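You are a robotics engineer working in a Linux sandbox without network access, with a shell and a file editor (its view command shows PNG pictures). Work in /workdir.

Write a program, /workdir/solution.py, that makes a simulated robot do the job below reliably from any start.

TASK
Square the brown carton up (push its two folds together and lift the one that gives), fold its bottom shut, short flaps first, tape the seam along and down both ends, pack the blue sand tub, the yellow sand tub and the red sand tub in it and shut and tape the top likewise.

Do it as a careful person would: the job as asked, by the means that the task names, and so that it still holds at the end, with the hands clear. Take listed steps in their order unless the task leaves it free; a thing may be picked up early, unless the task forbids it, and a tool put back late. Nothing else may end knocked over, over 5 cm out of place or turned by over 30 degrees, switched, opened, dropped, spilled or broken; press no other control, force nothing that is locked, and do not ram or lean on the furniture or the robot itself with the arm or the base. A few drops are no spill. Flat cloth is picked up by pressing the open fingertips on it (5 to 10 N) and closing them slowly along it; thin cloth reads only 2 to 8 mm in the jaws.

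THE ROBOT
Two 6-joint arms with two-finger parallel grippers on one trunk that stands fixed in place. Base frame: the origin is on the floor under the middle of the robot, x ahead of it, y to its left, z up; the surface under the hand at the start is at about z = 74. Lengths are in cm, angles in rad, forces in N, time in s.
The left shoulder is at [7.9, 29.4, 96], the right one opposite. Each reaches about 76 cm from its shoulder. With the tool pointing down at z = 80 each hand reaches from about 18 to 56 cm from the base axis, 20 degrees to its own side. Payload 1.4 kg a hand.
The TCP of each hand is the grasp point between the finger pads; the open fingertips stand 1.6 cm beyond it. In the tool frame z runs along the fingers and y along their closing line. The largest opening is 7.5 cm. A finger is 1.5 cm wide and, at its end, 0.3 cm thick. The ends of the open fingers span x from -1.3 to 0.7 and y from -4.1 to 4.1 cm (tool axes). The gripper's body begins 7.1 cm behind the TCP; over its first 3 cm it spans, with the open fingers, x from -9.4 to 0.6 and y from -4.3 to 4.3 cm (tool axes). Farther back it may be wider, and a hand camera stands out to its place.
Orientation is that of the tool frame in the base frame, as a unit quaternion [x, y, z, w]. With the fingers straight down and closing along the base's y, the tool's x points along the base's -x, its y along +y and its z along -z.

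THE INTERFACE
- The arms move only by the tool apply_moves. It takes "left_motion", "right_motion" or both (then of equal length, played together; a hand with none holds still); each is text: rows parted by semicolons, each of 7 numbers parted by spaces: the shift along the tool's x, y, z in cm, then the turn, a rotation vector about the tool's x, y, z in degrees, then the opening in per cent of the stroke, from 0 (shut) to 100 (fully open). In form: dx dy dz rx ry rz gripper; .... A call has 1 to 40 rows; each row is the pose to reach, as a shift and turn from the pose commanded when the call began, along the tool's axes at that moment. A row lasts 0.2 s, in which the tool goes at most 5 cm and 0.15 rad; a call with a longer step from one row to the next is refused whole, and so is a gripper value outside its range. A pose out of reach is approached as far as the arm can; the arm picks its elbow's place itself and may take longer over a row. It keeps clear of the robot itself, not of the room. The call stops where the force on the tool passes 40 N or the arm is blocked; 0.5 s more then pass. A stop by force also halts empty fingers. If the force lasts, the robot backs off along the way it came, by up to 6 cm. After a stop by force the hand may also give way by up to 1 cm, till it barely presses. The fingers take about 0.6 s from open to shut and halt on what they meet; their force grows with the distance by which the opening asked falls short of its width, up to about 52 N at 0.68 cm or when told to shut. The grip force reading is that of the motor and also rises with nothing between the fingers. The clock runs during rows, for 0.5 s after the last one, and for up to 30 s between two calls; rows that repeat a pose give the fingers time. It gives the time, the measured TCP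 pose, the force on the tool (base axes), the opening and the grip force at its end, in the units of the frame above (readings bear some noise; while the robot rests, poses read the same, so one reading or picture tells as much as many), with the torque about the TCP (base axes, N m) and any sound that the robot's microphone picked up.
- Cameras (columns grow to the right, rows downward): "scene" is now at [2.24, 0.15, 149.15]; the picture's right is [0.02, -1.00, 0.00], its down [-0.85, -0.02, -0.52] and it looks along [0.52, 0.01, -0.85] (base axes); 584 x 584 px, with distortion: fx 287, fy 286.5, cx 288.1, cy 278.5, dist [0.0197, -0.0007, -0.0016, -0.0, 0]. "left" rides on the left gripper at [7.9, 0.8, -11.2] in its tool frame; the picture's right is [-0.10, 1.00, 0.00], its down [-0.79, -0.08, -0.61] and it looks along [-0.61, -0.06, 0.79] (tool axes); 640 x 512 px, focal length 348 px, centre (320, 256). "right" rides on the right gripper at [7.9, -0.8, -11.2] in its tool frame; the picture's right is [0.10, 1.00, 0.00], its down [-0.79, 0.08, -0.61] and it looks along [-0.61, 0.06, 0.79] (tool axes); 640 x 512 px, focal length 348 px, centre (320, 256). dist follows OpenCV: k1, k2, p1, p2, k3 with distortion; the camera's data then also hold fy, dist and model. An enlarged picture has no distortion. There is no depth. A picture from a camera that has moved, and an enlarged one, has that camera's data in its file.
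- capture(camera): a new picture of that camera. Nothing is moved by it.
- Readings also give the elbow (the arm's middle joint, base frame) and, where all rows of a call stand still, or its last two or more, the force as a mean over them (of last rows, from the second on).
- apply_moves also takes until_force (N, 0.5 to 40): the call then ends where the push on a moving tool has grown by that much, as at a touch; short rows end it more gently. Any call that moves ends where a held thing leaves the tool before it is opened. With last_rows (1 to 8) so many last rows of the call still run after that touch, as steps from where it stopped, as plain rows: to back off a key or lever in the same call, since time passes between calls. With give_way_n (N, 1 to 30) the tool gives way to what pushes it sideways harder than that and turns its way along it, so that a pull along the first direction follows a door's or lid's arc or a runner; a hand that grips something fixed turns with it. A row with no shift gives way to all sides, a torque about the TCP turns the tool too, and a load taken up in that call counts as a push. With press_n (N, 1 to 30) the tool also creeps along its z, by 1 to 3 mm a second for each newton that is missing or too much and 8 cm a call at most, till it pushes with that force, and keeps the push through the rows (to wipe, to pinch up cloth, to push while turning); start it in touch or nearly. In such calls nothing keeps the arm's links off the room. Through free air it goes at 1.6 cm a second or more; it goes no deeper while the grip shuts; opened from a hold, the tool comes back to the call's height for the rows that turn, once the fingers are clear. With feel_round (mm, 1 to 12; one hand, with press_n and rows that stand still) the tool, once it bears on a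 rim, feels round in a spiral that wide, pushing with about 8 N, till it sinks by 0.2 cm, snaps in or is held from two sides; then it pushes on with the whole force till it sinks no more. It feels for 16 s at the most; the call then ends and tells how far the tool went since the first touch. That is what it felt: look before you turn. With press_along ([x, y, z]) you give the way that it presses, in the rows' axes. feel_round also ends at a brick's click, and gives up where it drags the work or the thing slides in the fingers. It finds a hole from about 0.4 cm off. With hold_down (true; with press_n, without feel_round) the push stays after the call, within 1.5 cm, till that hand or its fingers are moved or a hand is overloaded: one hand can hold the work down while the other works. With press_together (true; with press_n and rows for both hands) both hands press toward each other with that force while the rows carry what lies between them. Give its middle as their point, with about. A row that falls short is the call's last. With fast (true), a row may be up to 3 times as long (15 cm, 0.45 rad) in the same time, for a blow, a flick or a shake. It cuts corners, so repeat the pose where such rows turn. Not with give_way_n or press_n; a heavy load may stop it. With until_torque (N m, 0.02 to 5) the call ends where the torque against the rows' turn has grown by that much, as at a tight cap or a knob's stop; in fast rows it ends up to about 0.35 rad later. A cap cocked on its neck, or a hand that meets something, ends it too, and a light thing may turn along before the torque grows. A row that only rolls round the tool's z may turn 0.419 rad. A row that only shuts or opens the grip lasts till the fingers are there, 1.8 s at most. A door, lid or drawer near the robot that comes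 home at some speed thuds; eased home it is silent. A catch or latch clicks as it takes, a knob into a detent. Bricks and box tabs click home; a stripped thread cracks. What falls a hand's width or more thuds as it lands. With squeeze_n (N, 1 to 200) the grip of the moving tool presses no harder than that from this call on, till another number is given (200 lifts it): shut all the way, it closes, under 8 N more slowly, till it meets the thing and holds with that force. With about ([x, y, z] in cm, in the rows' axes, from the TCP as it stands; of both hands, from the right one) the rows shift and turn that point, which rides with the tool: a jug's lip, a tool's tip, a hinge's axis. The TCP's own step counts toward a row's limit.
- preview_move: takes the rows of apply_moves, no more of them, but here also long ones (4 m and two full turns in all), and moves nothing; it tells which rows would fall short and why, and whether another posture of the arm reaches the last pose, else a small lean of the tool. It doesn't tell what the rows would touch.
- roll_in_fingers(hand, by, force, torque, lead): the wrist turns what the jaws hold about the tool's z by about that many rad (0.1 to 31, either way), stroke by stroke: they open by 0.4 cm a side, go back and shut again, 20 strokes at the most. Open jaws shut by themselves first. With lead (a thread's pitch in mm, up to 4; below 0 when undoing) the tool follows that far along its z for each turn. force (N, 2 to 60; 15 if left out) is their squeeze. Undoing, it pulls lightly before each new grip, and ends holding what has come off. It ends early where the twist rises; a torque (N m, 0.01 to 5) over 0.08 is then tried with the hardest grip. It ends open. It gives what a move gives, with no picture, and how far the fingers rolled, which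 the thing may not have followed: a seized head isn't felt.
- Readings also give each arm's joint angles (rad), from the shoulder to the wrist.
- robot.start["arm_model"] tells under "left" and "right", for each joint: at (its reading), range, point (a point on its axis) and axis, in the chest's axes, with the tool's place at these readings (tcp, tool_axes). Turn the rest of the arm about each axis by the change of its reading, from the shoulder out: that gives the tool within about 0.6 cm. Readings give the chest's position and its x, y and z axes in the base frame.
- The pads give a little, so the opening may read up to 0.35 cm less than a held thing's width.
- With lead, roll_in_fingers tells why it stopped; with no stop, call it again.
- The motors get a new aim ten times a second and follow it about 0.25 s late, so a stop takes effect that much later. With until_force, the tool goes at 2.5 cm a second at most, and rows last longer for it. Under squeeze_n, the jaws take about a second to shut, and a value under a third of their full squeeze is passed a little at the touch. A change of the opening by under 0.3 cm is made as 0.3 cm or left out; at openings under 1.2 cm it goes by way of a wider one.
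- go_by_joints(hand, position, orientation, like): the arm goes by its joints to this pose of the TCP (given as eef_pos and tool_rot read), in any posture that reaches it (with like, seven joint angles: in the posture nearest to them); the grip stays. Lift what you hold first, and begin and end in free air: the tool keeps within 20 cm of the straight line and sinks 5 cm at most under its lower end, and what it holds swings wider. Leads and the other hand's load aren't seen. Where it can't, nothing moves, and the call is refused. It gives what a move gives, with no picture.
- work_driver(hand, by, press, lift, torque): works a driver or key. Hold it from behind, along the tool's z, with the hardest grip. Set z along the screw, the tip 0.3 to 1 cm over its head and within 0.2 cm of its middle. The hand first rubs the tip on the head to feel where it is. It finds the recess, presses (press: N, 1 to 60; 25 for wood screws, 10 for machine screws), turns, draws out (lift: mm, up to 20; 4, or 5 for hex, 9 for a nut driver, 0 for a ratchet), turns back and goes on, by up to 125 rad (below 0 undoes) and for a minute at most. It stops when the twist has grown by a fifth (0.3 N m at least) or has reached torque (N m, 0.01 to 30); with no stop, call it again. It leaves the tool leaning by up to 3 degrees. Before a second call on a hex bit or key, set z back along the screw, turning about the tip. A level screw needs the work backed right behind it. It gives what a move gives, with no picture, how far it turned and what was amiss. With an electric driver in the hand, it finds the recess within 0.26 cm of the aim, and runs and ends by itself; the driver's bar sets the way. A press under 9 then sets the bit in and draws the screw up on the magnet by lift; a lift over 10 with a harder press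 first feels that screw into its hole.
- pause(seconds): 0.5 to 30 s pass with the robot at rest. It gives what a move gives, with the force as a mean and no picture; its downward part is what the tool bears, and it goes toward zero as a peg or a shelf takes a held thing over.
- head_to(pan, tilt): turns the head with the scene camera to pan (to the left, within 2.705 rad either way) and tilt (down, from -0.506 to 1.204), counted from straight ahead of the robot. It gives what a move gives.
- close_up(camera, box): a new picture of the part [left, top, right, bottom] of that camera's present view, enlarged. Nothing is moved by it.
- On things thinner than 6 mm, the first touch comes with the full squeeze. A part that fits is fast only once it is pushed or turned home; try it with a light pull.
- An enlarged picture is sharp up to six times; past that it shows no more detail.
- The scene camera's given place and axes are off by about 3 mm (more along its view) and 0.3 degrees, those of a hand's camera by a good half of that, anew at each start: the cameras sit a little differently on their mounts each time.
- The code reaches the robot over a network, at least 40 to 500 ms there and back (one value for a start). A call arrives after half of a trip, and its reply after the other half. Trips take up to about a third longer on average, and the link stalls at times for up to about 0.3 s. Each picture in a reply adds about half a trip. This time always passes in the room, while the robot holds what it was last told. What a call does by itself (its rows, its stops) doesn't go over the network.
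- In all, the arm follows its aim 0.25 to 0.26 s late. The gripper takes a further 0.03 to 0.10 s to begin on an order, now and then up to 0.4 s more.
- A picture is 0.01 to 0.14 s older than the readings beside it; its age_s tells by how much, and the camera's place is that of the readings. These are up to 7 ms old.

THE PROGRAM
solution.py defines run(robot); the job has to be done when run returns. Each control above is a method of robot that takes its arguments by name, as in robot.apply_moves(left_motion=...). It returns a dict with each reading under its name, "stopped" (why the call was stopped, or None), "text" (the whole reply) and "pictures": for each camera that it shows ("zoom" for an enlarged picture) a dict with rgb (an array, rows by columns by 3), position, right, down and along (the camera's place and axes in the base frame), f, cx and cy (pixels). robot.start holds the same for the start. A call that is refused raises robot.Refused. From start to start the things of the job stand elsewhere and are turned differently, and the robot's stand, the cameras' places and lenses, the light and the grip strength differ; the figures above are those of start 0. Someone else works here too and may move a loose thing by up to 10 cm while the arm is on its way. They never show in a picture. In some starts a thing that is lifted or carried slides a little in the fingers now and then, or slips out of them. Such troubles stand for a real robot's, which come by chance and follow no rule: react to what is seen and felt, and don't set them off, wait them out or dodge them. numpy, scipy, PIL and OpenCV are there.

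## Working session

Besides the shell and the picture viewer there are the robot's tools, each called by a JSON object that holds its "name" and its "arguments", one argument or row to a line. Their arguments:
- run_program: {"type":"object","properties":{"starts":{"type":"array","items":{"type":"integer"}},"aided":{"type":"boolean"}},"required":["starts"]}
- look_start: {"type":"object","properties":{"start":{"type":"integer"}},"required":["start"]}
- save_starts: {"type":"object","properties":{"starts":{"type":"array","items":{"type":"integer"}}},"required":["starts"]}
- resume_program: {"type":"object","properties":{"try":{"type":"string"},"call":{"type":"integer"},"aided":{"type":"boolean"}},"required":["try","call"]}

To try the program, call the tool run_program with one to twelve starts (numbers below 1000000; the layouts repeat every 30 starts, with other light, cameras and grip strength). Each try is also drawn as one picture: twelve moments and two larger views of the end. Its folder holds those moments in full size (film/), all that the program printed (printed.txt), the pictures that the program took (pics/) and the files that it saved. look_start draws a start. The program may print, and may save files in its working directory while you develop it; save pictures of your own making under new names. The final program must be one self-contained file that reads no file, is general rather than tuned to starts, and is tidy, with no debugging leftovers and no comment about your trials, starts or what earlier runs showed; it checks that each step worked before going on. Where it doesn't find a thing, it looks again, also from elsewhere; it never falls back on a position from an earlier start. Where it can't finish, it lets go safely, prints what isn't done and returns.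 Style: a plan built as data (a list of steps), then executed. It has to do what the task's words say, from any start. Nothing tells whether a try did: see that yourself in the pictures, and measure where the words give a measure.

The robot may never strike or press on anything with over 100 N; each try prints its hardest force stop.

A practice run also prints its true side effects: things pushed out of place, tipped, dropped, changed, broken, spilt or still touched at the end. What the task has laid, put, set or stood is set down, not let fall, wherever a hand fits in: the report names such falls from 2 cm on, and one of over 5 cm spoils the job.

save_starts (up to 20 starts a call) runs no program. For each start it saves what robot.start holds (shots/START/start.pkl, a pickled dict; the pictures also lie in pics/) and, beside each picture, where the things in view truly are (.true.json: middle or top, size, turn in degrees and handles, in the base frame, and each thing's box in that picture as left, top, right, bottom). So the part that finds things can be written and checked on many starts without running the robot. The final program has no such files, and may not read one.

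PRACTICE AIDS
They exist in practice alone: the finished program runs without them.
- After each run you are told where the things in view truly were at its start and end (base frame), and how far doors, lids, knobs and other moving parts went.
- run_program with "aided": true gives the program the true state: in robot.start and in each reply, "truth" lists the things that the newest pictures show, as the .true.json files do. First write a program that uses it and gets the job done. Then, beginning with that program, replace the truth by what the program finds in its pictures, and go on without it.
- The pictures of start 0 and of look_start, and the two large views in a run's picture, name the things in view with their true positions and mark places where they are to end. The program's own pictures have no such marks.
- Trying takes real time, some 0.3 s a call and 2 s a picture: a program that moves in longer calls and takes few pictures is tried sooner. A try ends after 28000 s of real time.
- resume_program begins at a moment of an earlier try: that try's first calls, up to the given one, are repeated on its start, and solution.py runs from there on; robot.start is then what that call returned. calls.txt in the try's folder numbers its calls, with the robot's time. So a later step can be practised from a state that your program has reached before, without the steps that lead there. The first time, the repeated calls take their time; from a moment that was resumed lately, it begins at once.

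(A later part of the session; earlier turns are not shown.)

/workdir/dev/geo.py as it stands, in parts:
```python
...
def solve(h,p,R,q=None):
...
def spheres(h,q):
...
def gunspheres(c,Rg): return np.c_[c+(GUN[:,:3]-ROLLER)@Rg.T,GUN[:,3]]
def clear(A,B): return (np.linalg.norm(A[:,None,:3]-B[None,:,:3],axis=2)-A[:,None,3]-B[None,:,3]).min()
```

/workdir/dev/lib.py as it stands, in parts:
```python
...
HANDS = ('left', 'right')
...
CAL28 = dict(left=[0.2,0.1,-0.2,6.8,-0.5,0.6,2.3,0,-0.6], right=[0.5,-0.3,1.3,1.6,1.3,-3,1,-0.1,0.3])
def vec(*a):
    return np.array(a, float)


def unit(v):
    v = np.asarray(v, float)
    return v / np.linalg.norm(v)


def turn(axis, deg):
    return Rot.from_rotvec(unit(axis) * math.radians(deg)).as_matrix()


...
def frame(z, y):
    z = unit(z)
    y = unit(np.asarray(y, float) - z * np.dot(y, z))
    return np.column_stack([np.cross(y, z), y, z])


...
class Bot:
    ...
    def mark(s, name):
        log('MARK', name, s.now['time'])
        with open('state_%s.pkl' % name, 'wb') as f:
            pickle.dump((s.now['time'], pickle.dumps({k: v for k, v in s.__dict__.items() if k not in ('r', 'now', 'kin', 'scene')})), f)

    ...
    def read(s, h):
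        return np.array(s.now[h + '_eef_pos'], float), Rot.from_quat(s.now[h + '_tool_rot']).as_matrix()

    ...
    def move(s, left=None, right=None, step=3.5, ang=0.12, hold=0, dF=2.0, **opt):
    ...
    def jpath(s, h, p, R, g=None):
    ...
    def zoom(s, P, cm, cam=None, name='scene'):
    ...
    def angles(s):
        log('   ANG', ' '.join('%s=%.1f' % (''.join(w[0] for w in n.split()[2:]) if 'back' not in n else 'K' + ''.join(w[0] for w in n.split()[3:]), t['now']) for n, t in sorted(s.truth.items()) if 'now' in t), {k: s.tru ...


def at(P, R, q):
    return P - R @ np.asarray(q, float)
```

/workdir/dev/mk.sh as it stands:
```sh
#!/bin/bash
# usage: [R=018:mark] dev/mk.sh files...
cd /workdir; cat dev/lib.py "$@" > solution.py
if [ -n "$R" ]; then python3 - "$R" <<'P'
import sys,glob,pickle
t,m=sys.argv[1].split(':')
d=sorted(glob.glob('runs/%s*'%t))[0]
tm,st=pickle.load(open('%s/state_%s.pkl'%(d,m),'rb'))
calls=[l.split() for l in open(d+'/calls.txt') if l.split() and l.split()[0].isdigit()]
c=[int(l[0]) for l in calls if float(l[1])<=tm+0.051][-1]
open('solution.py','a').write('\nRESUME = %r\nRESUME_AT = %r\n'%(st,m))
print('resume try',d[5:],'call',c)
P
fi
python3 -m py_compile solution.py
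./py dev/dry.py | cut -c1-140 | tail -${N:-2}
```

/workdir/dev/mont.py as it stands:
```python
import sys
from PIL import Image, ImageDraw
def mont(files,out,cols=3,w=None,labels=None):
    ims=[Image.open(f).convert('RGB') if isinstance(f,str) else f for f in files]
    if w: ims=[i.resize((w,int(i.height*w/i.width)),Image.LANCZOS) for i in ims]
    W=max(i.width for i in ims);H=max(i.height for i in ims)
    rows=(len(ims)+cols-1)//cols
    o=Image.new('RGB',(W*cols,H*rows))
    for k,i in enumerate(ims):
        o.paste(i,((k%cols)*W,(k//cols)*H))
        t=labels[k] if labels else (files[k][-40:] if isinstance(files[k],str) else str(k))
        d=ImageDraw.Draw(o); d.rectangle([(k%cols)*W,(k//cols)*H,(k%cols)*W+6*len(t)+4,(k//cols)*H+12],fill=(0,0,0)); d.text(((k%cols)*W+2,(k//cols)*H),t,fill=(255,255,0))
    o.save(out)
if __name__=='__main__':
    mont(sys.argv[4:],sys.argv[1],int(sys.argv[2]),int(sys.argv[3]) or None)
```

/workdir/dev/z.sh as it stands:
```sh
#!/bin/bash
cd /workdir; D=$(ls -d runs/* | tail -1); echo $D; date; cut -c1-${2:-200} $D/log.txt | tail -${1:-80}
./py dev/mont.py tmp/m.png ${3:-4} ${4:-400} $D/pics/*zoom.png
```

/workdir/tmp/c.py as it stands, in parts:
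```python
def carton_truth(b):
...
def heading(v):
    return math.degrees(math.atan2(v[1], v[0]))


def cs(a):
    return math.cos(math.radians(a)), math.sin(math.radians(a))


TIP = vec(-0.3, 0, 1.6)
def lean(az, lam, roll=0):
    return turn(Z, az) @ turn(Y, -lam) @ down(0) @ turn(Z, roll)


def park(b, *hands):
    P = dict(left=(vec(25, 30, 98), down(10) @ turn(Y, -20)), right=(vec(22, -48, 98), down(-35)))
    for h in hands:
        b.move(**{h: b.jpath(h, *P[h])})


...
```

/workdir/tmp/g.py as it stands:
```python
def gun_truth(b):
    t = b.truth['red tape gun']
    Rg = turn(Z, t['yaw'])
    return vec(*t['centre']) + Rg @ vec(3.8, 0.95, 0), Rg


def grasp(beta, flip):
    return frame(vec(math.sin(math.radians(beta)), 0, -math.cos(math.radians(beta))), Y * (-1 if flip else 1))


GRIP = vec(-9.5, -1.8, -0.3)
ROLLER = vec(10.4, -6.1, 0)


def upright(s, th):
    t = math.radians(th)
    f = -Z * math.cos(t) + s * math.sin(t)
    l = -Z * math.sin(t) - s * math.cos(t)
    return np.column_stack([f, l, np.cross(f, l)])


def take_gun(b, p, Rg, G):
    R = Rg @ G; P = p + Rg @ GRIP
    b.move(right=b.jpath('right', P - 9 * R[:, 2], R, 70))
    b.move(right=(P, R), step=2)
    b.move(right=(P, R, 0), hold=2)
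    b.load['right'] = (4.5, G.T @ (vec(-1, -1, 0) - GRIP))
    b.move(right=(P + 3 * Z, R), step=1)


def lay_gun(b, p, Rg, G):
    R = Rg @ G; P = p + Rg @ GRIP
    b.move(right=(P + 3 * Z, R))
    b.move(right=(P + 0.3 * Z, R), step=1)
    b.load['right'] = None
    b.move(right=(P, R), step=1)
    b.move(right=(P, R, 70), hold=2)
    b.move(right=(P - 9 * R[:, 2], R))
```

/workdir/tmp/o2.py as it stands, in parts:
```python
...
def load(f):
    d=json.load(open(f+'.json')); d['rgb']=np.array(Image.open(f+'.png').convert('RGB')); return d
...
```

```bash
cd /workdir
ls shots/0 shots/0/pics; cat > tmp/a2.py <<'E'
import json,glob
for i in range(30):
    T={}
    for f in glob.glob('shots/%d/**/*.true.json'%i,recursive=True):
        d=json.load(open(f)); d=d if isinstance(d,list) else d.get('things',d)
        for t in d: T.setdefault(t['name'],t)
    g=lambda n:'(%3.0f %3.0f %4.0f)'%(*T[n]['centre'][:2],T[n]['yaw']) if n in T else '(     -      )'
    o=[n for n in T if 'carton' not in n and 'tub' not in n and 'tray' not in n and 'gun' not in n]
    print(i,'c',g('brown carton'),'t',g('order tray'),'g',g('red tape gun'),' '.join('%s%.0f,%.0f'%(n[0],*T[n]['centre'][:2]) for n in ('blue sand tub','yellow sand tub','red sand tub') if n in T),'|',' '.join('%s%.0f,%.0f'%(n.split()[-1][:4],*T[n]['centre'][:2]) for n in o))
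E
./py tmp/a2.py
```

```text
shots/0:
pics
start.pkl

shots/0/pics:
000_left.json
000_left.png
000_left.true.json
000_right.json
000_right.png
000_right.true.json
000_scene.json
000_scene.png
000_scene.true.json
0 c ( 41 -14  -98) t ( 51  16  -88) g (     -      ) b46,21 y50,12 r56,20 | t-sh47,41
1 c ( 46 -19  -78) t ( 53   9  -89) g (     -      ) b49,14 y52,5 r58,12 | t-sh52,36
2 c (     -      ) t ( 52  10 -107) g (     -      ) b50,16 y50,6 r58,12 | t-sh57,36
3 c (     -      ) t ( 52  10  -77) g (     -      ) b47,14 y52,6 r57,14 | t-sh52,36
4 c ( 47 -16  -82) t ( 56   9  -93) g (     -      ) b52,14 y54,4 r61,12 | t-sh52,36
5 c ( 43  -6  -90) t ( 51  18 -104) g (     -      ) b48,24 y48,14 r56,20 | t-sh47,46
6 c ( 46 -20  -61) t ( 52  10  -95) g (     -      ) b49,15 y51,6 r58,13 | t-sh52,36
7 c (     -      ) t ( 54  10  -80) g (     -      ) b49,14 y53,5 r58,14 | t-sh47,36 dish68,38
8 c (     -      ) t (     -      ) g (     -      ) b51,21 y55,12 r60,20 | t-sh57,41
9 c ( 46 -23  -98) t ( 54   4  -89) g (     -      ) b49,8 y52,-1 r58,7 | t-sh52,31
10 c ( 41 -15  -96) t ( 48  16  -81) g (     -      ) b43,20 y48,12 r52,20 | t-sh47,41
11 c (     -      ) t ( 53   5  -77) g (     -      ) b48,8 y53,-0 r57,9 | t-sh52,31
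12 c ( 44 -16 -103) t ( 48  16  -85) g (     -      ) b43,20 y47,11 r52,19 | t-sh47,41
13 c (     -      ) t ( 53  10  -76) g (     -      ) b48,14 y53,5 r57,14 | t-sh52,36 dish72,38
14 c (     -      ) t ( 54  -1  -90) g ( 56 -64    5) b50,4 y52,-6 r58,2 | t-sh52,26
15 c ( 48 -22  -70) t ( 53   5  -92) g (     -      ) b49,9 y51,-0 r58,7 | t-sh52,31
16 c (     -      ) t ( 53   9 -107) g (     -      ) b50,14 y50,4 r59,10 | t-sh52,36 dish72,38
17 c (     -      ) t ( 55   4  -69) g (     -      ) b50,7 y56,-1 r59,8 | t-sh57,31
18 c (     -      ) t ( 52  11  -80) g (     -      ) b47,14 y51,6 r56,14 | t-sh52,36
19 c ( 51 -15  -86) t ( 57  13 -101) g (     -      ) b54,19 y55,9 r63,15 | t-sh57,41
20 c ( 52 -20  -73) t ( 54   9  -91) g (     -      ) b50,14 y53,4 r59,12 | t-sh57,36
21 c ( 47 -15  -92) t ( 50  10  -97) g (     -      ) b47,15 y49,6 r56,13 | t-sh52,36
22 c ( 48 -11  -76) t ( 51  13  -92) g (     -      ) b47,18 y49,9 r56,16 | t-sh52,41
23 c ( 41 -26  -85) t ( 53  -0  -94) g (     -      ) b49,5 y51,-5 r58,2 | t-sh47,26
24 c ( 49 -17  -94) t ( 54   9  -84) g (     -      ) b49,13 y53,4 r58,12 | t-sh52,36
25 c ( 46  -6  -90) t ( 48  19  -90) g (     -      ) b44,24 y47,14 r54,22 | t-sh47,46
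26 c (     -      ) t ( 54   9 -103) g (     -      ) b51,14 y51,4 r59,10 | t-sh52,36
27 c ( 52  -7  -89) t ( 53  20 -111) g (     -      ) b51,26 y50,16 r58,21 | t-sh52,46
28 c ( 52 -16  -90) t ( 54   9  -90) g (     -      ) b50,14 y52,4 r58,12 | t-sh52,36
29 c ( 52 -16  -90) t ( 54   9  -90) g (     -      ) b50,14 y52,4 r58,12 | t-sh52,36
```

```bash
cd /workdir && cat > tmp/s.py <<'E'
from geo import *
from scipy.optimize import minimize
from multiprocessing import Pool
def ev(x,top,cx,cy,hd,beta=15,gf=-11,full=False):
    th,du,az,lam,roll=x*SC; dn=6.2
    s=vec(*cs(hd),0); n=np.cross(s,Z); T=vec(cx,cy,top); G=grasp(beta,1); grip=vec(gf,-1.8,-0.3)
    def gp(c,th):
        Rg=upright(s,th); return c+Rg@(grip-ROLLER),Rg@G,Rg
    m1=min(solve('right',*gp(T-12.5*s+z*Z,3)[:2])[1] for z in(-6,1.2))
    R=lean(az,lam,roll); q,mL=solve('left',at(T+du*s+dn*n,R,TIP),R); A=spheres('left',q)
    S=[];m2=9;q=None
    for c in (T+10*s+1.2*Z,T+12.5*s-5.5*Z):
        p,R,Rg=gp(c,th); q,m=solve('right',p,R,q); m2=min(m2,m)
        S+=[spheres('right',q),gunspheres(c,Rg)]
    S=np.vstack(S); c=clear(A,S); low=(S[:,2]-S[:,3]).min()
    pen=max(0,du-9)+max(0,th+50)+max(0,lam-58)
    sc=min(c,30*m1,30*m2,15*mL,low-72)-pen
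    return (round(c,1),round(m1,2),round(m2,2),round(mL,2)) if full else -sc
SC=vec(10,3,15,8,30)
def job(a):
    x0=vec(-60,6,-90,52,-20)/SC
    r=minimize(ev,x0,args=a,method='Nelder-Mead',options=dict(maxfev=200,initial_simplex=np.vstack([x0,x0+np.eye(5)*0.6])))
    return a,(round(-r.fun,1),np.round(r.x*SC).astype(int).tolist(),ev(r.x,*a,full=True))
if __name__=='__main__':
    A=[(top,cx,cy,hd) for top in(91.9,84.3) for cx,cy in ((46,-27),(51,-23),(48,-20)) for hd in (115,125,135,145)]
    with Pool() as p:
        for a,b in p.imap(job,A): print(a,*b)
E
time OMP_NUM_THREADS=1 ./py tmp/s.py | sed 's/np.float64//g; s/[()]//g'
```

```text
91.9, 46, -27, 115 2.4 [-69, 9, -95, 58, -26] 2.4, 0.61, 0.48, 0.56
91.9, 46, -27, 125 3.9 [-56, 6, -93, 58, -30] 3.9, 0.49, 0.46, 0.26
91.9, 46, -27, 135 5.5 [-59, 3, -86, 58, -48] 5.5, 0.38, 0.24, 0.37
91.9, 46, -27, 145 -2.6 [-60, 6, -90, 52, -20] 4.1, -0.09, 0.09, 0.72
91.9, 51, -23, 115 -0.5 [-55, 9, -92, 57, -20] -0.2, 0.74, 0.68, -0.04
91.9, 51, -23, 125 3.2 [-53, 7, -90, 58, -29] 3.2, 0.6, 0.66, 0.23
91.9, 51, -23, 135 -0.6 [-60, 6, -81, 52, -20] 2.9, -0.02, 0.38, 0.6
91.9, 51, -23, 145 -5.5 [-60, 6, -90, 52, -20] 4.0, -0.18, 0.18, 0.24
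91.9, 48, -20, 115 1.7 [-66, 9, -89, 58, -26] 1.7, 0.78, 0.49, 0.72
91.9, 48, -20, 125 3.6 [-61, 6, -92, 58, -24] 3.6, 0.64, 0.64, 0.7
91.9, 48, -20, 135 5.7 [-50, 3, -93, 58, -43] 5.7, 0.51, 0.51, 0.38
91.9, 48, -20, 145 -1.4 [-60, 6, -90, 52, -20] 4.1, -0.05, 0.23, 0.83
84.3, 46, -27, 115 2.9 [-66, 8, -99, 58, -21] 2.9, 0.61, 0.39, 0.53
84.3, 46, -27, 125 4.6 [-58, 5, -92, 58, -48] 4.6, 0.49, 0.31, 0.32
84.3, 46, -27, 135 2.3 [-50, 7, -90, 51, -28] 3.6, 0.38, 0.08, 0.82
84.3, 46, -27, 145 -4.5 [-50, 8, -88, 50, -41] 3.3, 0.29, -0.15, 0.96
84.3, 51, -23, 115 1.9 [-67, 9, -91, 58, -24] 1.9, 0.74, 0.47, 0.65
84.3, 51, -23, 125 3.9 [-50, 6, -88, 58, -49] 3.9, 0.6, 0.51, 0.34
84.3, 51, -23, 135 5.0 [-58, 4, -90, 58, -27] 5.0, 0.47, 0.26, 0.33
84.3, 51, -23, 145 -1.0 [-60, 6, -90, 52, -20] 4.1, -0.03, -0.01, 0.73
84.3, 48, -20, 115 2.8 [-61, 9, -92, 58, -43] 2.8, 0.78, 0.53, 0.67
84.3, 48, -20, 125 4.4 [-53, 5, -93, 58, -44] 4.4, 0.64, 0.59, 0.69
84.3, 48, -20, 135 5.5 [-57, 3, -95, 58, -34] 6.1, 0.51, 0.33, 0.58
84.3, 48, -20, 145 3.1 [-50, 8, -90, 51, -39] 3.4, 0.39, 0.1, 0.84
real	0m18.197s
user	0m34.806s
sys	0m0.101s
```

```bash
cd /workdir && cat > tmp/s2.py <<'E'
from geo import *
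def RR(s,al,phi,sg):
    n=np.cross(s,Z); z=cs(al)[1]*s-cs(al)[0]*Z
    return turn(s,-phi)@frame(z,n*sg)
print(np.round(RR(Y,20,30,1),2))
for cx,cy,hd in ((46,-25,90),(51,-21,90),(48,-22,110),(48,-22,128)):
  s=vec(*cs(hd),0)
  for al,sg in ((15,1),(25,1),(40,1),(40,-1),(55,1),(55,-1)):
    o=[]
    for z in (80.2,82,86):
        ok=[]
        for phi in range(-50,101,5):
            R=RR(s,al,phi,sg); q,m=solve('right',at(vec(cx,cy,z)-11.35*s,R,TIP),R)
            if m>0.06:
                S=spheres('right',q)
                if (S[:,2]-S[:,3]).min()>75.5: ok.append(phi)
        o.append((ok[0],ok[-1]) if ok else None)
    print(cx,cy,hd,al,'cam in' if RR(s,al,0,sg)[:,0]@s>0 else 'cam out',o)
E
./py tmp/s2.py
```

```text
[[-0.17  0.87  0.47]
 [ 0.94  0.    0.34]
 [ 0.3   0.5  -0.81]]
46 -25 90 15 cam in [(-15, 70), (-15, 75), (-10, 75)]
46 -25 90 25 cam in [(-10, 75), (-10, 80), (-5, 80)]
46 -25 90 40 cam in [(-5, 80), (-5, 85), (0, 85)]
46 -25 90 40 cam out [(-10, 75), (-5, 80), (75, 80)]
46 -25 90 55 cam in [(10, 60), (10, 80), (15, 80)]
46 -25 90 55 cam out [None, None, None]
51 -21 90 15 cam in [(-10, 75), (-10, 75), (-5, 80)]
51 -21 90 25 cam in [(-5, 75), (-5, 80), (0, 80)]
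51 -21 90 40 cam in [(-5, 80), (0, 85), (0, 85)]
51 -21 90 40 cam out [(-5, 75), (-5, 75), (0, 80)]
51 -21 90 55 cam in [(10, 60), (10, 90), (15, 90)]
51 -21 90 55 cam out [(80, 85), (80, 85), (80, 85)]
48 -22 110 15 cam in [(0, 85), (0, 85), (5, 85)]
48 -22 110 25 cam in [(5, 85), (10, 85), (10, 90)]
48 -22 110 40 cam in [(25, 80), (25, 80), (30, 80)]
48 -22 110 40 cam out [None, None, None]
48 -22 110 55 cam in [None, None, None]
48 -22 110 55 cam out [None, None, None]
48 -22 128 15 cam in [(15, 85), (15, 90), (20, 90)]
48 -22 128 25 cam in [(30, 85), (30, 85), (35, 85)]
48 -22 128 40 cam in [None, None, None]
48 -22 128 40 cam out [None, None, None]
48 -22 128 55 cam in [None, None, None]
48 -22 128 55 cam out [None, None, None]
```

```bash
cd /workdir
cat > tmp/k.py <<'E'
def box_truth(b):
    C, u, w, n, a = carton_truth(b)
    s = unit(vec(*u[:2], 0))
    return C, s * np.sign(s[1])


def carry(b, C, way, F=4.5, al=25):
    EDGE = vec(0.7, 0, 1.6)
    b.point = dict(left=TIP, right=EDGE)
    def hands(C, hd, phi, gap=0.0, F=0.0):
        s = vec(*cs(hd), 0)
        RR = turn(s, -phi) @ frame(cs(al)[1] * s - cs(al)[0] * Z, np.cross(s, Z))
        RL = lean(hd - 170, 45, -90)
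        return dict(left=(at(C + (11.7 + gap) * s, RL, TIP), RL, 0, -F * s), right=(at(C - (11.35 + gap) * s, RR, EDGE), RR, 65, F * s))
    def go(*L, **k):
        b.move(**{h: [x[h] for x in L] for h in HANDS}, **k)
    _, hd, phi = way[0]
    top = hands(C + 7 * Z, hd, max(phi, 10), 5)
    for h in HANDS:
        b.move(**{h: b.jpath(h, *top[h][:3])})
    go(hands(C, hd, phi, 2.5), hands(C, hd, phi, 0), hands(C, hd, phi, 0, F), step=1.5, hold=2); b.angles()
    b.zoom(C, 22)
    for a, c in zip(way, way[1:]):
        k = max(1, int(max(abs(c[1] - a[1]), abs(c[2] - a[2])) / 8))
        go(*[hands(*(x + (y - x) * i / k for x, y in zip(a, c)), 0, F) for i in range(1, k + 1)], step=1.5, ang=0.08); b.angles()
    b.zoom(way[-1][0], 22)
    C, hd, phi = way[-1]
    go(hands(C, hd, phi, 0), hands(C, hd, phi, 3), hands(C + 9 * Z, hd, phi, 6), step=2); b.angles()
    b.point = {h: np.zeros(3) for h in HANDS}
E
cat > tmp/e.py <<'E'
def run(robot):
    b = Bot(robot, CAL28)
    b.point = {h: np.zeros(3) for h in HANDS}
    C, s = box_truth(b)
    G = vec(48, -22, C[2])
    carry(b, C, [(C, heading(s), 32), (C + 1.0 * Z, heading(s), 32), (G + 1.0 * Z, 128, 32), (G - 0.2 * Z, 128, 32)])
    park(b, 'left', 'right')
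    box_truth(b); b.zoom(G, 22)
    b.mark('turned')
E
python3 - <<'E'
s=open('/workdir/dev/dry.py').read(); print(s); print(open('/workdir/dev/fake.py').read())
E
R=027:lf N=14 dev/mk.sh tmp/g.py tmp/c.py tmp/t.py tmp/k.py tmp/e.py
```

```text
import sys,os,pickle
from fake import *
os.makedirs('/tmp/dry',exist_ok=True); os.chdir('/tmp/dry')
g={'__name__':'lib'}; exec(compile(open('/workdir/solution.py').read(),'solution.py','exec'),g); g['LOG']=sys.stdout
r=Fake(); truth=[]
if 'RESUME' in g:
    st=pickle.loads(g['RESUME']); truth=list(st['truth'].values())
    for h in HANDS:
        k=r.kin[h]; p,R=st['cmd'][h]; side=1 if h=='right' else -1
        az=side*math.atan2(p[1]-k.pt[0][1],p[0]-k.pt[0][0])
        q,m=max((k.ik(p,R,vec(az,.5,1.6,.3,a,c)) for a,c in ((1.57,0),(1,1.2),(1,-1.2),(2.2,1.2),(2.2,-1.2))),key=lambda t:t[1])
        r.q[h]=q; r.cmd[h]=(p,R); r.now[h+'_eef_pos']=p; r.now[h+'_tool_rot']=Rot.from_matrix(R).as_quat(); r.now[h+'_joint angles']=np.insert(q,2,0)
    pics=r.start['pictures']; r.start=dict(r.now); r.start['pictures']=pics
if not any(t['name']=='red tape gun' for t in truth): truth.append(dict(name='red tape gun',centre=[56,-53.9,76.9],yaw=5))
r.now['truth']=truth
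g['Bot'].angles=lambda s:0; g['Bot'].mark=lambda s,n:0
try: g['run'](r); print('DRY OK margin',round(r.margin,2),'time',round(r.now['time']))
except Exception as e:
    import traceback; print('DRY FAIL',repr(e),[ (f.name,f.lineno) for f in traceback.extract_tb(e.__traceback__)][1:])

import sys,pickle
sys.path.insert(0,'/workdir/dev')
import lib
from lib import *
lib.LOG=sys.stdout
np.set_printoptions(precision=2,suppress=True,linewidth=200)
class Fake:
    def __init__(s):
        s.start=pickle.load(open('/workdir/shots/28/start.pkl','rb'))
        s.now=dict(s.start); s.now['stopped']=None; s.now['text']=''
        s.kin={h:Kin(s.start['arm_model'][h],vec(0,0,96)) for h in HANDS}
        s.q={h:s.kin[h].at.copy() for h in HANDS}
        s.cmd={h:s.kin[h].fk(s.q[h])[:2] for h in HANDS}
        s.margin=9
    def apply_moves(s,**k):
        n=0
        for h in HANDS:
            if h+'_motion' not in k: continue
            p0,R0=s.cmd[h]; prev=s.cmd[h]
            rows=[np.array(r.split(),float) for r in k[h+'_motion'].split(';')]; n=len(rows)
            for r in rows:
                p=p0+R0@r[:3]; R=R0@Rot.from_rotvec(np.radians(r[3:6])).as_matrix()
                assert np.linalg.norm(p-prev[0])<=5.001 and np.linalg.norm(rotvec(prev[1].T@R))<=.1501,'step'
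                prev=(p,R)
                s.q[h],m=s.kin[h].ik(p,R,s.q[h]); s.margin=min(s.margin,m)
            s.cmd[h]=(p,R)
            s.now[h+'_eef_pos']=p; s.now[h+'_tool_rot']=Rot.from_matrix(R).as_quat(); s.now[h+'_joint angles']=np.insert(s.q[h],2,0); s.now[h+'_width']=round(r[6]*.075,2)
        s.now['time']+=n*.2+.5
        return dict(s.now)
    def pause(s,seconds): s.now['time']+=seconds; return dict(s.now)
    def capture(s,camera): return dict(s.now,pictures={camera:s.start['pictures'][camera]})
    def close_up(s,camera,box): return dict(s.now,pictures={'zoom':s.start['pictures'][camera]})
    def head_to(s,**k): return dict(s.now)

resume try 027_start28 call 55
CARTON [ 44.7 -22.9  86.6] [-0.02 -1.   -0.  ] [-0. -0. -1.] 88.5
t3 l goal [45.  -6.3 93.6] err [-0.  0.  0.] [0. 0. 0.] F [-1.  0.  0.] w 0.0
t8 r goal [ 44.3 -39.3  93.6] err [-0. -0. -0.] [ 0. -0.  0.] F [1. 0. 0.] w 4.88
t11 l goal [ 44.9 -11.3  86.6] err [-0.4 -1.7  1.4] [-3. -1. -2.] ff [-0.1 -4.5  0. ] F [-1.  0.  0.] w 0.0
t11 r goal [ 44.4 -34.3  86.6] err [-0.8  2.   0.4] [4. 1. 2.] ff [0.1 4.5 0. ] F [1. 0. 0.] w 4.88
t12 l goal [ 44.9 -11.3  87.6] err [-0.4 -1.7  1.3] [-3. -1. -2.] ff [-0.1 -4.5  0. ] F [-1.  0.  0.] w 0.0
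t12 r goal [ 44.4 -34.3  87.6] err [-0.8  2.   0.4] [4. 1. 2.] ff [0.1 4.5 0. ] F [1. 0. 0.] w 4.88
UNREACHABLE right 11 12 [ 55.3 -32.4  88.6] [-0.31  1.32  0.3   1.54  0.86  0.5 ] -0.105
DRY FAIL RuntimeError('unreachable') [('run', 558), ('carry', 548), ('go', 539), ('move', 205)]
```

```bash
cd /workdir && sed -i 's/, 32)/, 45)/g; s/128, 45)\])/128, 45)], al=18)/' tmp/e.py && R=027:lf N=8 dev/mk.sh tmp/g.py tmp/c.py tmp/t.py tmp/k.py tmp/e.py
```

```text
resume try 027_start28 call 55
t11 l goal [ 44.9 -11.3  87.6] err [-0.4 -1.7  1.3] [-3. -1. -2.] ff [-0.1 -4.5  0. ] F [-1.  0.  0.] w 0.0
t11 r goal [ 44.4 -34.3  87.6] err [-0.9  2.1  0.2] [4. 1. 3.] ff [0.1 4.5 0. ] F [1. 0. 0.] w 4.88
t14 l goal [ 40.8 -12.8  87.6] err [ 1.4 -1.5  2.6] [-5. -4.  1.] ff [ 2.8 -3.5  0. ] F [-1.  0.  0.] w 0.0
t14 r goal [ 55.  -30.9  87.6] err [-1.5  1.9  0.3] [3. 4. 1.] ff [-2.8  3.5  0. ] F [1. 0. 0.] w 4.88
t15 l goal [ 40.8 -12.8  86.4] err [ 1.4 -1.5  2.6] [-5. -4.  1.] ff [ 2.8 -3.5  0. ] F [-1.  0.  0.] w 0.0
t15 r goal [ 55.  -30.9  86.4] err [-1.5  1.9  0.2] [3. 4. 1.] ff [-2.8  3.5  0. ] F [1. 0. 0.] w 4.88
UNREACHABLE right 8 10 [ 58.3 -36.7  94.5] [-0.4   1.16  0.43  1.38  0.72  0.48] -0.065
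DRY FAIL RuntimeError('unreachable') [('run', 558), ('carry', 551), ('go', 539), ('move', 205)]
```

```bash
cd /workdir && python3 - <<'E'
s=open('tmp/k.py').read()
s=s.replace("def hands(C, hd, phi, gap=0.0, F=0.0):","def hands(C, hd, phi, gap=0.0, F=0.0, back=0.0):")
s=s.replace("at(C + (11.7 + gap) * s, RL, TIP)","at(C + (11.7 + gap) * s, RL, TIP + back * Z)").replace("at(C - (11.35 + gap) * s, RR, EDGE)","at(C - (11.35 + gap) * s, RR, EDGE + back * Z)")
s=s.replace("hands(C + 7 * Z, hd, max(phi, 10), 5)","hands(C, hd, max(phi, 10), 2.5, 0, 9)").replace("hands(C, hd, phi, 3), hands(C + 9 * Z, hd, phi, 6)","hands(C, hd, phi, 2.5), hands(C, hd, phi, 2.5, 0, 10)")
open('tmp/k.py','w').write(s)
E
R=027:lf N=3 dev/mk.sh tmp/g.py tmp/c.py tmp/t.py tmp/k.py tmp/e.py
```

```text
resume try 027_start28 call 55
t24 r goal [ 22. -48.  98.] err [-0. -0.  0.] [-0.  0. -0.] F [1. 0. 0.] w 4.88
CARTON [ 44.7 -22.9  86.6] [-0.02 -1.   -0.  ] [-0. -0. -1.] 88.5
DRY OK margin 0.07 time 24
```

{"name": "resume_program", "arguments": {
  "try": "027_start28",
  "call": 55,
  "aided": true
}}

```text
start 28: the program ran to its end; ended at 273 s after 14 calls; force stops 0; side effects: none; picture: runs/036_start28/film.png
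truly, at the start (base frame, cm): brown carton middle [51.5, -16.0, 74.2], turned -90.0 degrees; blue sand tub middle [49.5, 13.7, 76.5], turned -109.0 degrees; brown carton inside top [47.0, -16.0, 81.8], turned -90.0 degrees; yellow sand tub middle [52.3, 4.3, 76.5], turned -71.0 degrees; red sand tub middle [58.5, 12.0, 76.5], turned -102.0 degrees; brown carton left bottom flap middle [43.0, -12.5, 74.8], turned to 0.0 degrees (shut 90.0, open 0.0); brown carton front bottom flap middle [42.6, -16.0, 74.2], turned to 0.0 degrees (shut 90.0, open 0.0); brown carton back bottom flap middle [42.6, -31.0, 75.1], turned to 0.0 degrees (shut 90.0, open 0.0); brown carton left wall middle [51.5, -12.5, 74.8], turned to 2.0 degrees (shut 90.0, open 0.0); brown carton back wall middle [51.5, -31.0, 75.1], turned to 178.0 degrees (shut 90.0, open 0.0); brown carton left top flap middle [60.0, -12.5, 74.8], turned to 0.0 degrees (shut 90.0, open 0.0); brown carton front top flap middle [60.4, -16.0, 74.2], turned to 0.0 degrees (shut 90.0, open 0.0); folded yellow t-shirt middle [51.8, 35.8, 77.1], turned -89.0 degrees; folded yellow t-shirt middle [52.9, 35.1, 75.0], turned -91.0 degrees; brown carton back top flap middle [60.4, -31.0, 75.1], turned to 0.0 degrees (shut 90.0, open 0.0); order tray middle [53.5, 9.0, 74.6], turned -90.0 degrees
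truly, at the end (base frame, cm): brown carton middle [44.1, -14.3, 86.6], turned -95.0 degrees; blue sand tub middle [49.5, 13.7, 76.5], turned -109.0 degrees; brown carton inside top [51.8, -14.9, 91.1], turned -95.0 degrees; yellow sand tub middle [52.3, 4.3, 76.5], turned -71.0 degrees; red sand tub middle [58.5, 12.0, 76.5], turned -102.0 degrees; folded yellow t-shirt middle [51.8, 35.8, 77.1], turned -89.0 degrees; folded yellow t-shirt middle [52.9, 35.1, 75.0], turned -91.0 degrees; brown carton right wall middle [50.8, -26.4, 86.6], turned to 87.4 degrees (shut 90.0, open 0.0); brown carton right bottom flap middle [51.3, -22.6, 91.4], turned to 88.8 degrees (shut 90.0, open 0.0); brown carton right top flap middle [50.8, -26.3, 78.1], turned to 0.8 degrees (shut 90.0, open 0.0); brown carton front bottom flap middle [47.1, -14.5, 94.0], turned to 52.6 degrees (shut 90.0, open 0.0); red tape gun middle [56.0, -53.9, 76.9], turned 5.0 degrees; order tray middle [53.5, 9.0, 74.6], turned -90.0 degrees; brown carton front top flap middle [44.0, -14.3, 77.8], turned to -0.8 degrees (shut 90.0, open 0.0)
truly, parts that move: brown carton left bottom flap turns from 90 (shut) to 0 (open) degrees: 0 at the start, 0 to 90 on the way, 88.8 at the end; brown carton front bottom flap turns from 90 (shut) to 0 (open) degrees: 0 at the start, 0 to 53.2 on the way, 52.6 at the end; brown carton back bottom flap turns from 90 (shut) to 0 (open) degrees: 0 at the start, 0 to 90.3 on the way, 52.7 at the end; brown carton left wall turns from 90 (shut) to 0 (open) degrees: 2 at the start, 2 to 88.5 on the way, 87.4 at the end; brown carton back wall turns from 90 (shut) to 0 (open) degrees: 178 at the start, 91.5 to 178 on the way, 92.6 at the end; brown carton left top flap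 turns from 90 (shut) to 0 (open) degrees: 0 at the start, 0 to 1.4 on the way, 1.3 at the end; brown carton front top flap turns from 90 (shut) to 0 (open) degrees: 0 at the start, -0.8 to 4.8 on the way, -0.8 at the end; brown carton back top flap turns from 90 (shut) to 0 (open) degrees: 0 at the start, 0 to 0 on the way, 0 at the end
```

```bash
cd /workdir && dev/z.sh 80 200 3 500
```

```text
runs/036_start28
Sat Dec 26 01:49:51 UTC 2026
CARTON [ 44.7 -22.9  86.6] [-0.02 -1.   -0.  ] [-0. -0. -1.] 88.5
   ANG Kbf=53.3 Kw=91.5 fbf=53.2 ftf=0.7 lbf=88.2 ltf=-0.0 lw=88.5 rbf=89.3 {'centre': [37.0, -22.6, 86.6], 'yaw': -91.0, 'tilt': 90}
t248 l goal [44.  -2.5 93. ] err [ 0.1  0.1 -0. ] [ 0. -0. -0.] F [ 0. -0. -1.] w 0.0
t253 r goal [ 38.3 -39.5  92.7] err [ 1.1 -0.3  1.6] [-1. -5.  1.] F [ 2. -1.  6.] w 4.79
t257 l goal [ 44.9 -11.3  86.6] err [-0.3 -1.7  1.2] [-3. -1. -2.] ff [-0.1 -4.5  0. ] F [ 1. -0. -1.] w 0.0
t257 r goal [ 44.4 -34.3  86.6] err [ 3.6 -0.3  7. ] [ -1. -15.   4.] ff [0.1 4.5 0. ] F [-2. -4. 14.] w 4.73
   ANG Kbf=90.3 Kw=92.5 fbf=52.9 ftf=0.8 lbf=90.0 ltf=1.4 lw=87.5 rbf=90.0 {'centre': [44.5, -21.6, 86.6], 'yaw': -124.0, 'tilt': 91}
t258 l goal [ 44.9 -11.3  87.6] err [-0.5 -1.6  0.7] [-3. -1. -2.] ff [-0.1 -4.5  0. ] F [-1.  1. -2.] w 0.0
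t258 r goal [ 44.4 -34.3  87.6] err [3.1 0.1 6.1] [  0. -14.   4.] ff [0.1 4.5 0. ] F [ 0. -4. 11.] w 4.73
   ANG Kbf=90.3 Kw=92.5 fbf=52.9 ftf=4.8 lbf=90.0 ltf=1.4 lw=87.5 rbf=90.0 rtf=-1.2 rw=87.5 {'centre': [44.0, -21.3, 86.6], 'yaw': -124.0, 'tilt': 90}
t262 l goal [ 40.8 -12.8  87.6] err [ 1.4 -1.4  2.3] [-5. -3.  0.] ff [ 2.8 -3.5  0. ] F [0. 1. 1.] w 0.0
t262 r goal [ 55.  -30.9  87.6] err [-0.9  2.5  6.3] [12.  1.  0.] ff [-2.8  3.5  0. ] F [-8.  2. 12.] w 4.76
   ANG Kbf=90.3 Kw=92.4 fbf=52.9 ftf=0.5 lbf=90.0 ltf=1.4 lw=87.6 rbf=90.0 rtf=-1.2 rw=87.6 {'centre': [50.2, -15.9, 86.6], 'yaw': -122.0, 'tilt': 91}
t262 l goal [ 40.8 -12.8  86.4] err [ 1.4 -1.5  3.1] [-5. -4.  1.] ff [ 2.8 -3.5  0. ] F [0. 0. 1.] w 0.0
t262 r goal [ 55.  -30.9  86.4] err [-0.8  2.4  7.4] [12.  0. -0.] ff [-2.8  3.5  0. ] F [-4. -3. 16.] w 4.76
   ANG Kbf=90.3 Kw=92.4 fbf=52.9 ftf=-0.0 lbf=90.0 ltf=1.4 lw=87.6 rbf=90.0 rtf=-1.2 rw=87.6 {'centre': [50.2, -15.9, 86.6], 'yaw': -122.0, 'tilt': 91}
t266 l goal [34.  -6.1 93.5] err [ 0.2 -0.2 -0.1] [ 0.  0. -0.] F [ 2. -1.  1.] w 0.0
t266 r goal [ 53.1 -39.5  93.1] err [0.4 0.3 0.3] [ 1. -0. -0.] F [-9.  8. -2.] w 4.82
   ANG Kbf=53.9 Kw=92.6 fbf=52.8 ftf=-0.8 lbf=88.8 ltf=1.3 lw=87.4 rbf=89.3 rtf=0.8 rw=87.4 {'centre': [42.8, -24.0, 90.3], 'yaw': -94.0, 'tilt': 89}
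t269 l goal [25. 30. 98.] err [-0.  -0.2  0.1] [ 0.  0. -0.] F [ 2. -2.  2.] w 0.0
t272 r goal [ 22. -48.  98.] err [0.1 0.1 0.1] [0. 0. 0.] F [ 2. -2.  2.] w 4.82
CARTON [ 51.7 -15.3  86.6] [-0.08 -1.   -0.  ] [-0. -0. -1.] 87.4
   ANG fbf=52.6 ftf=-0.8 rbf=88.8 rtf=0.8 rw=87.4 {'centre': [44.1, -14.3, 86.6], 'yaw': -95.0, 'tilt': 90}
MARK turned 272.4
```

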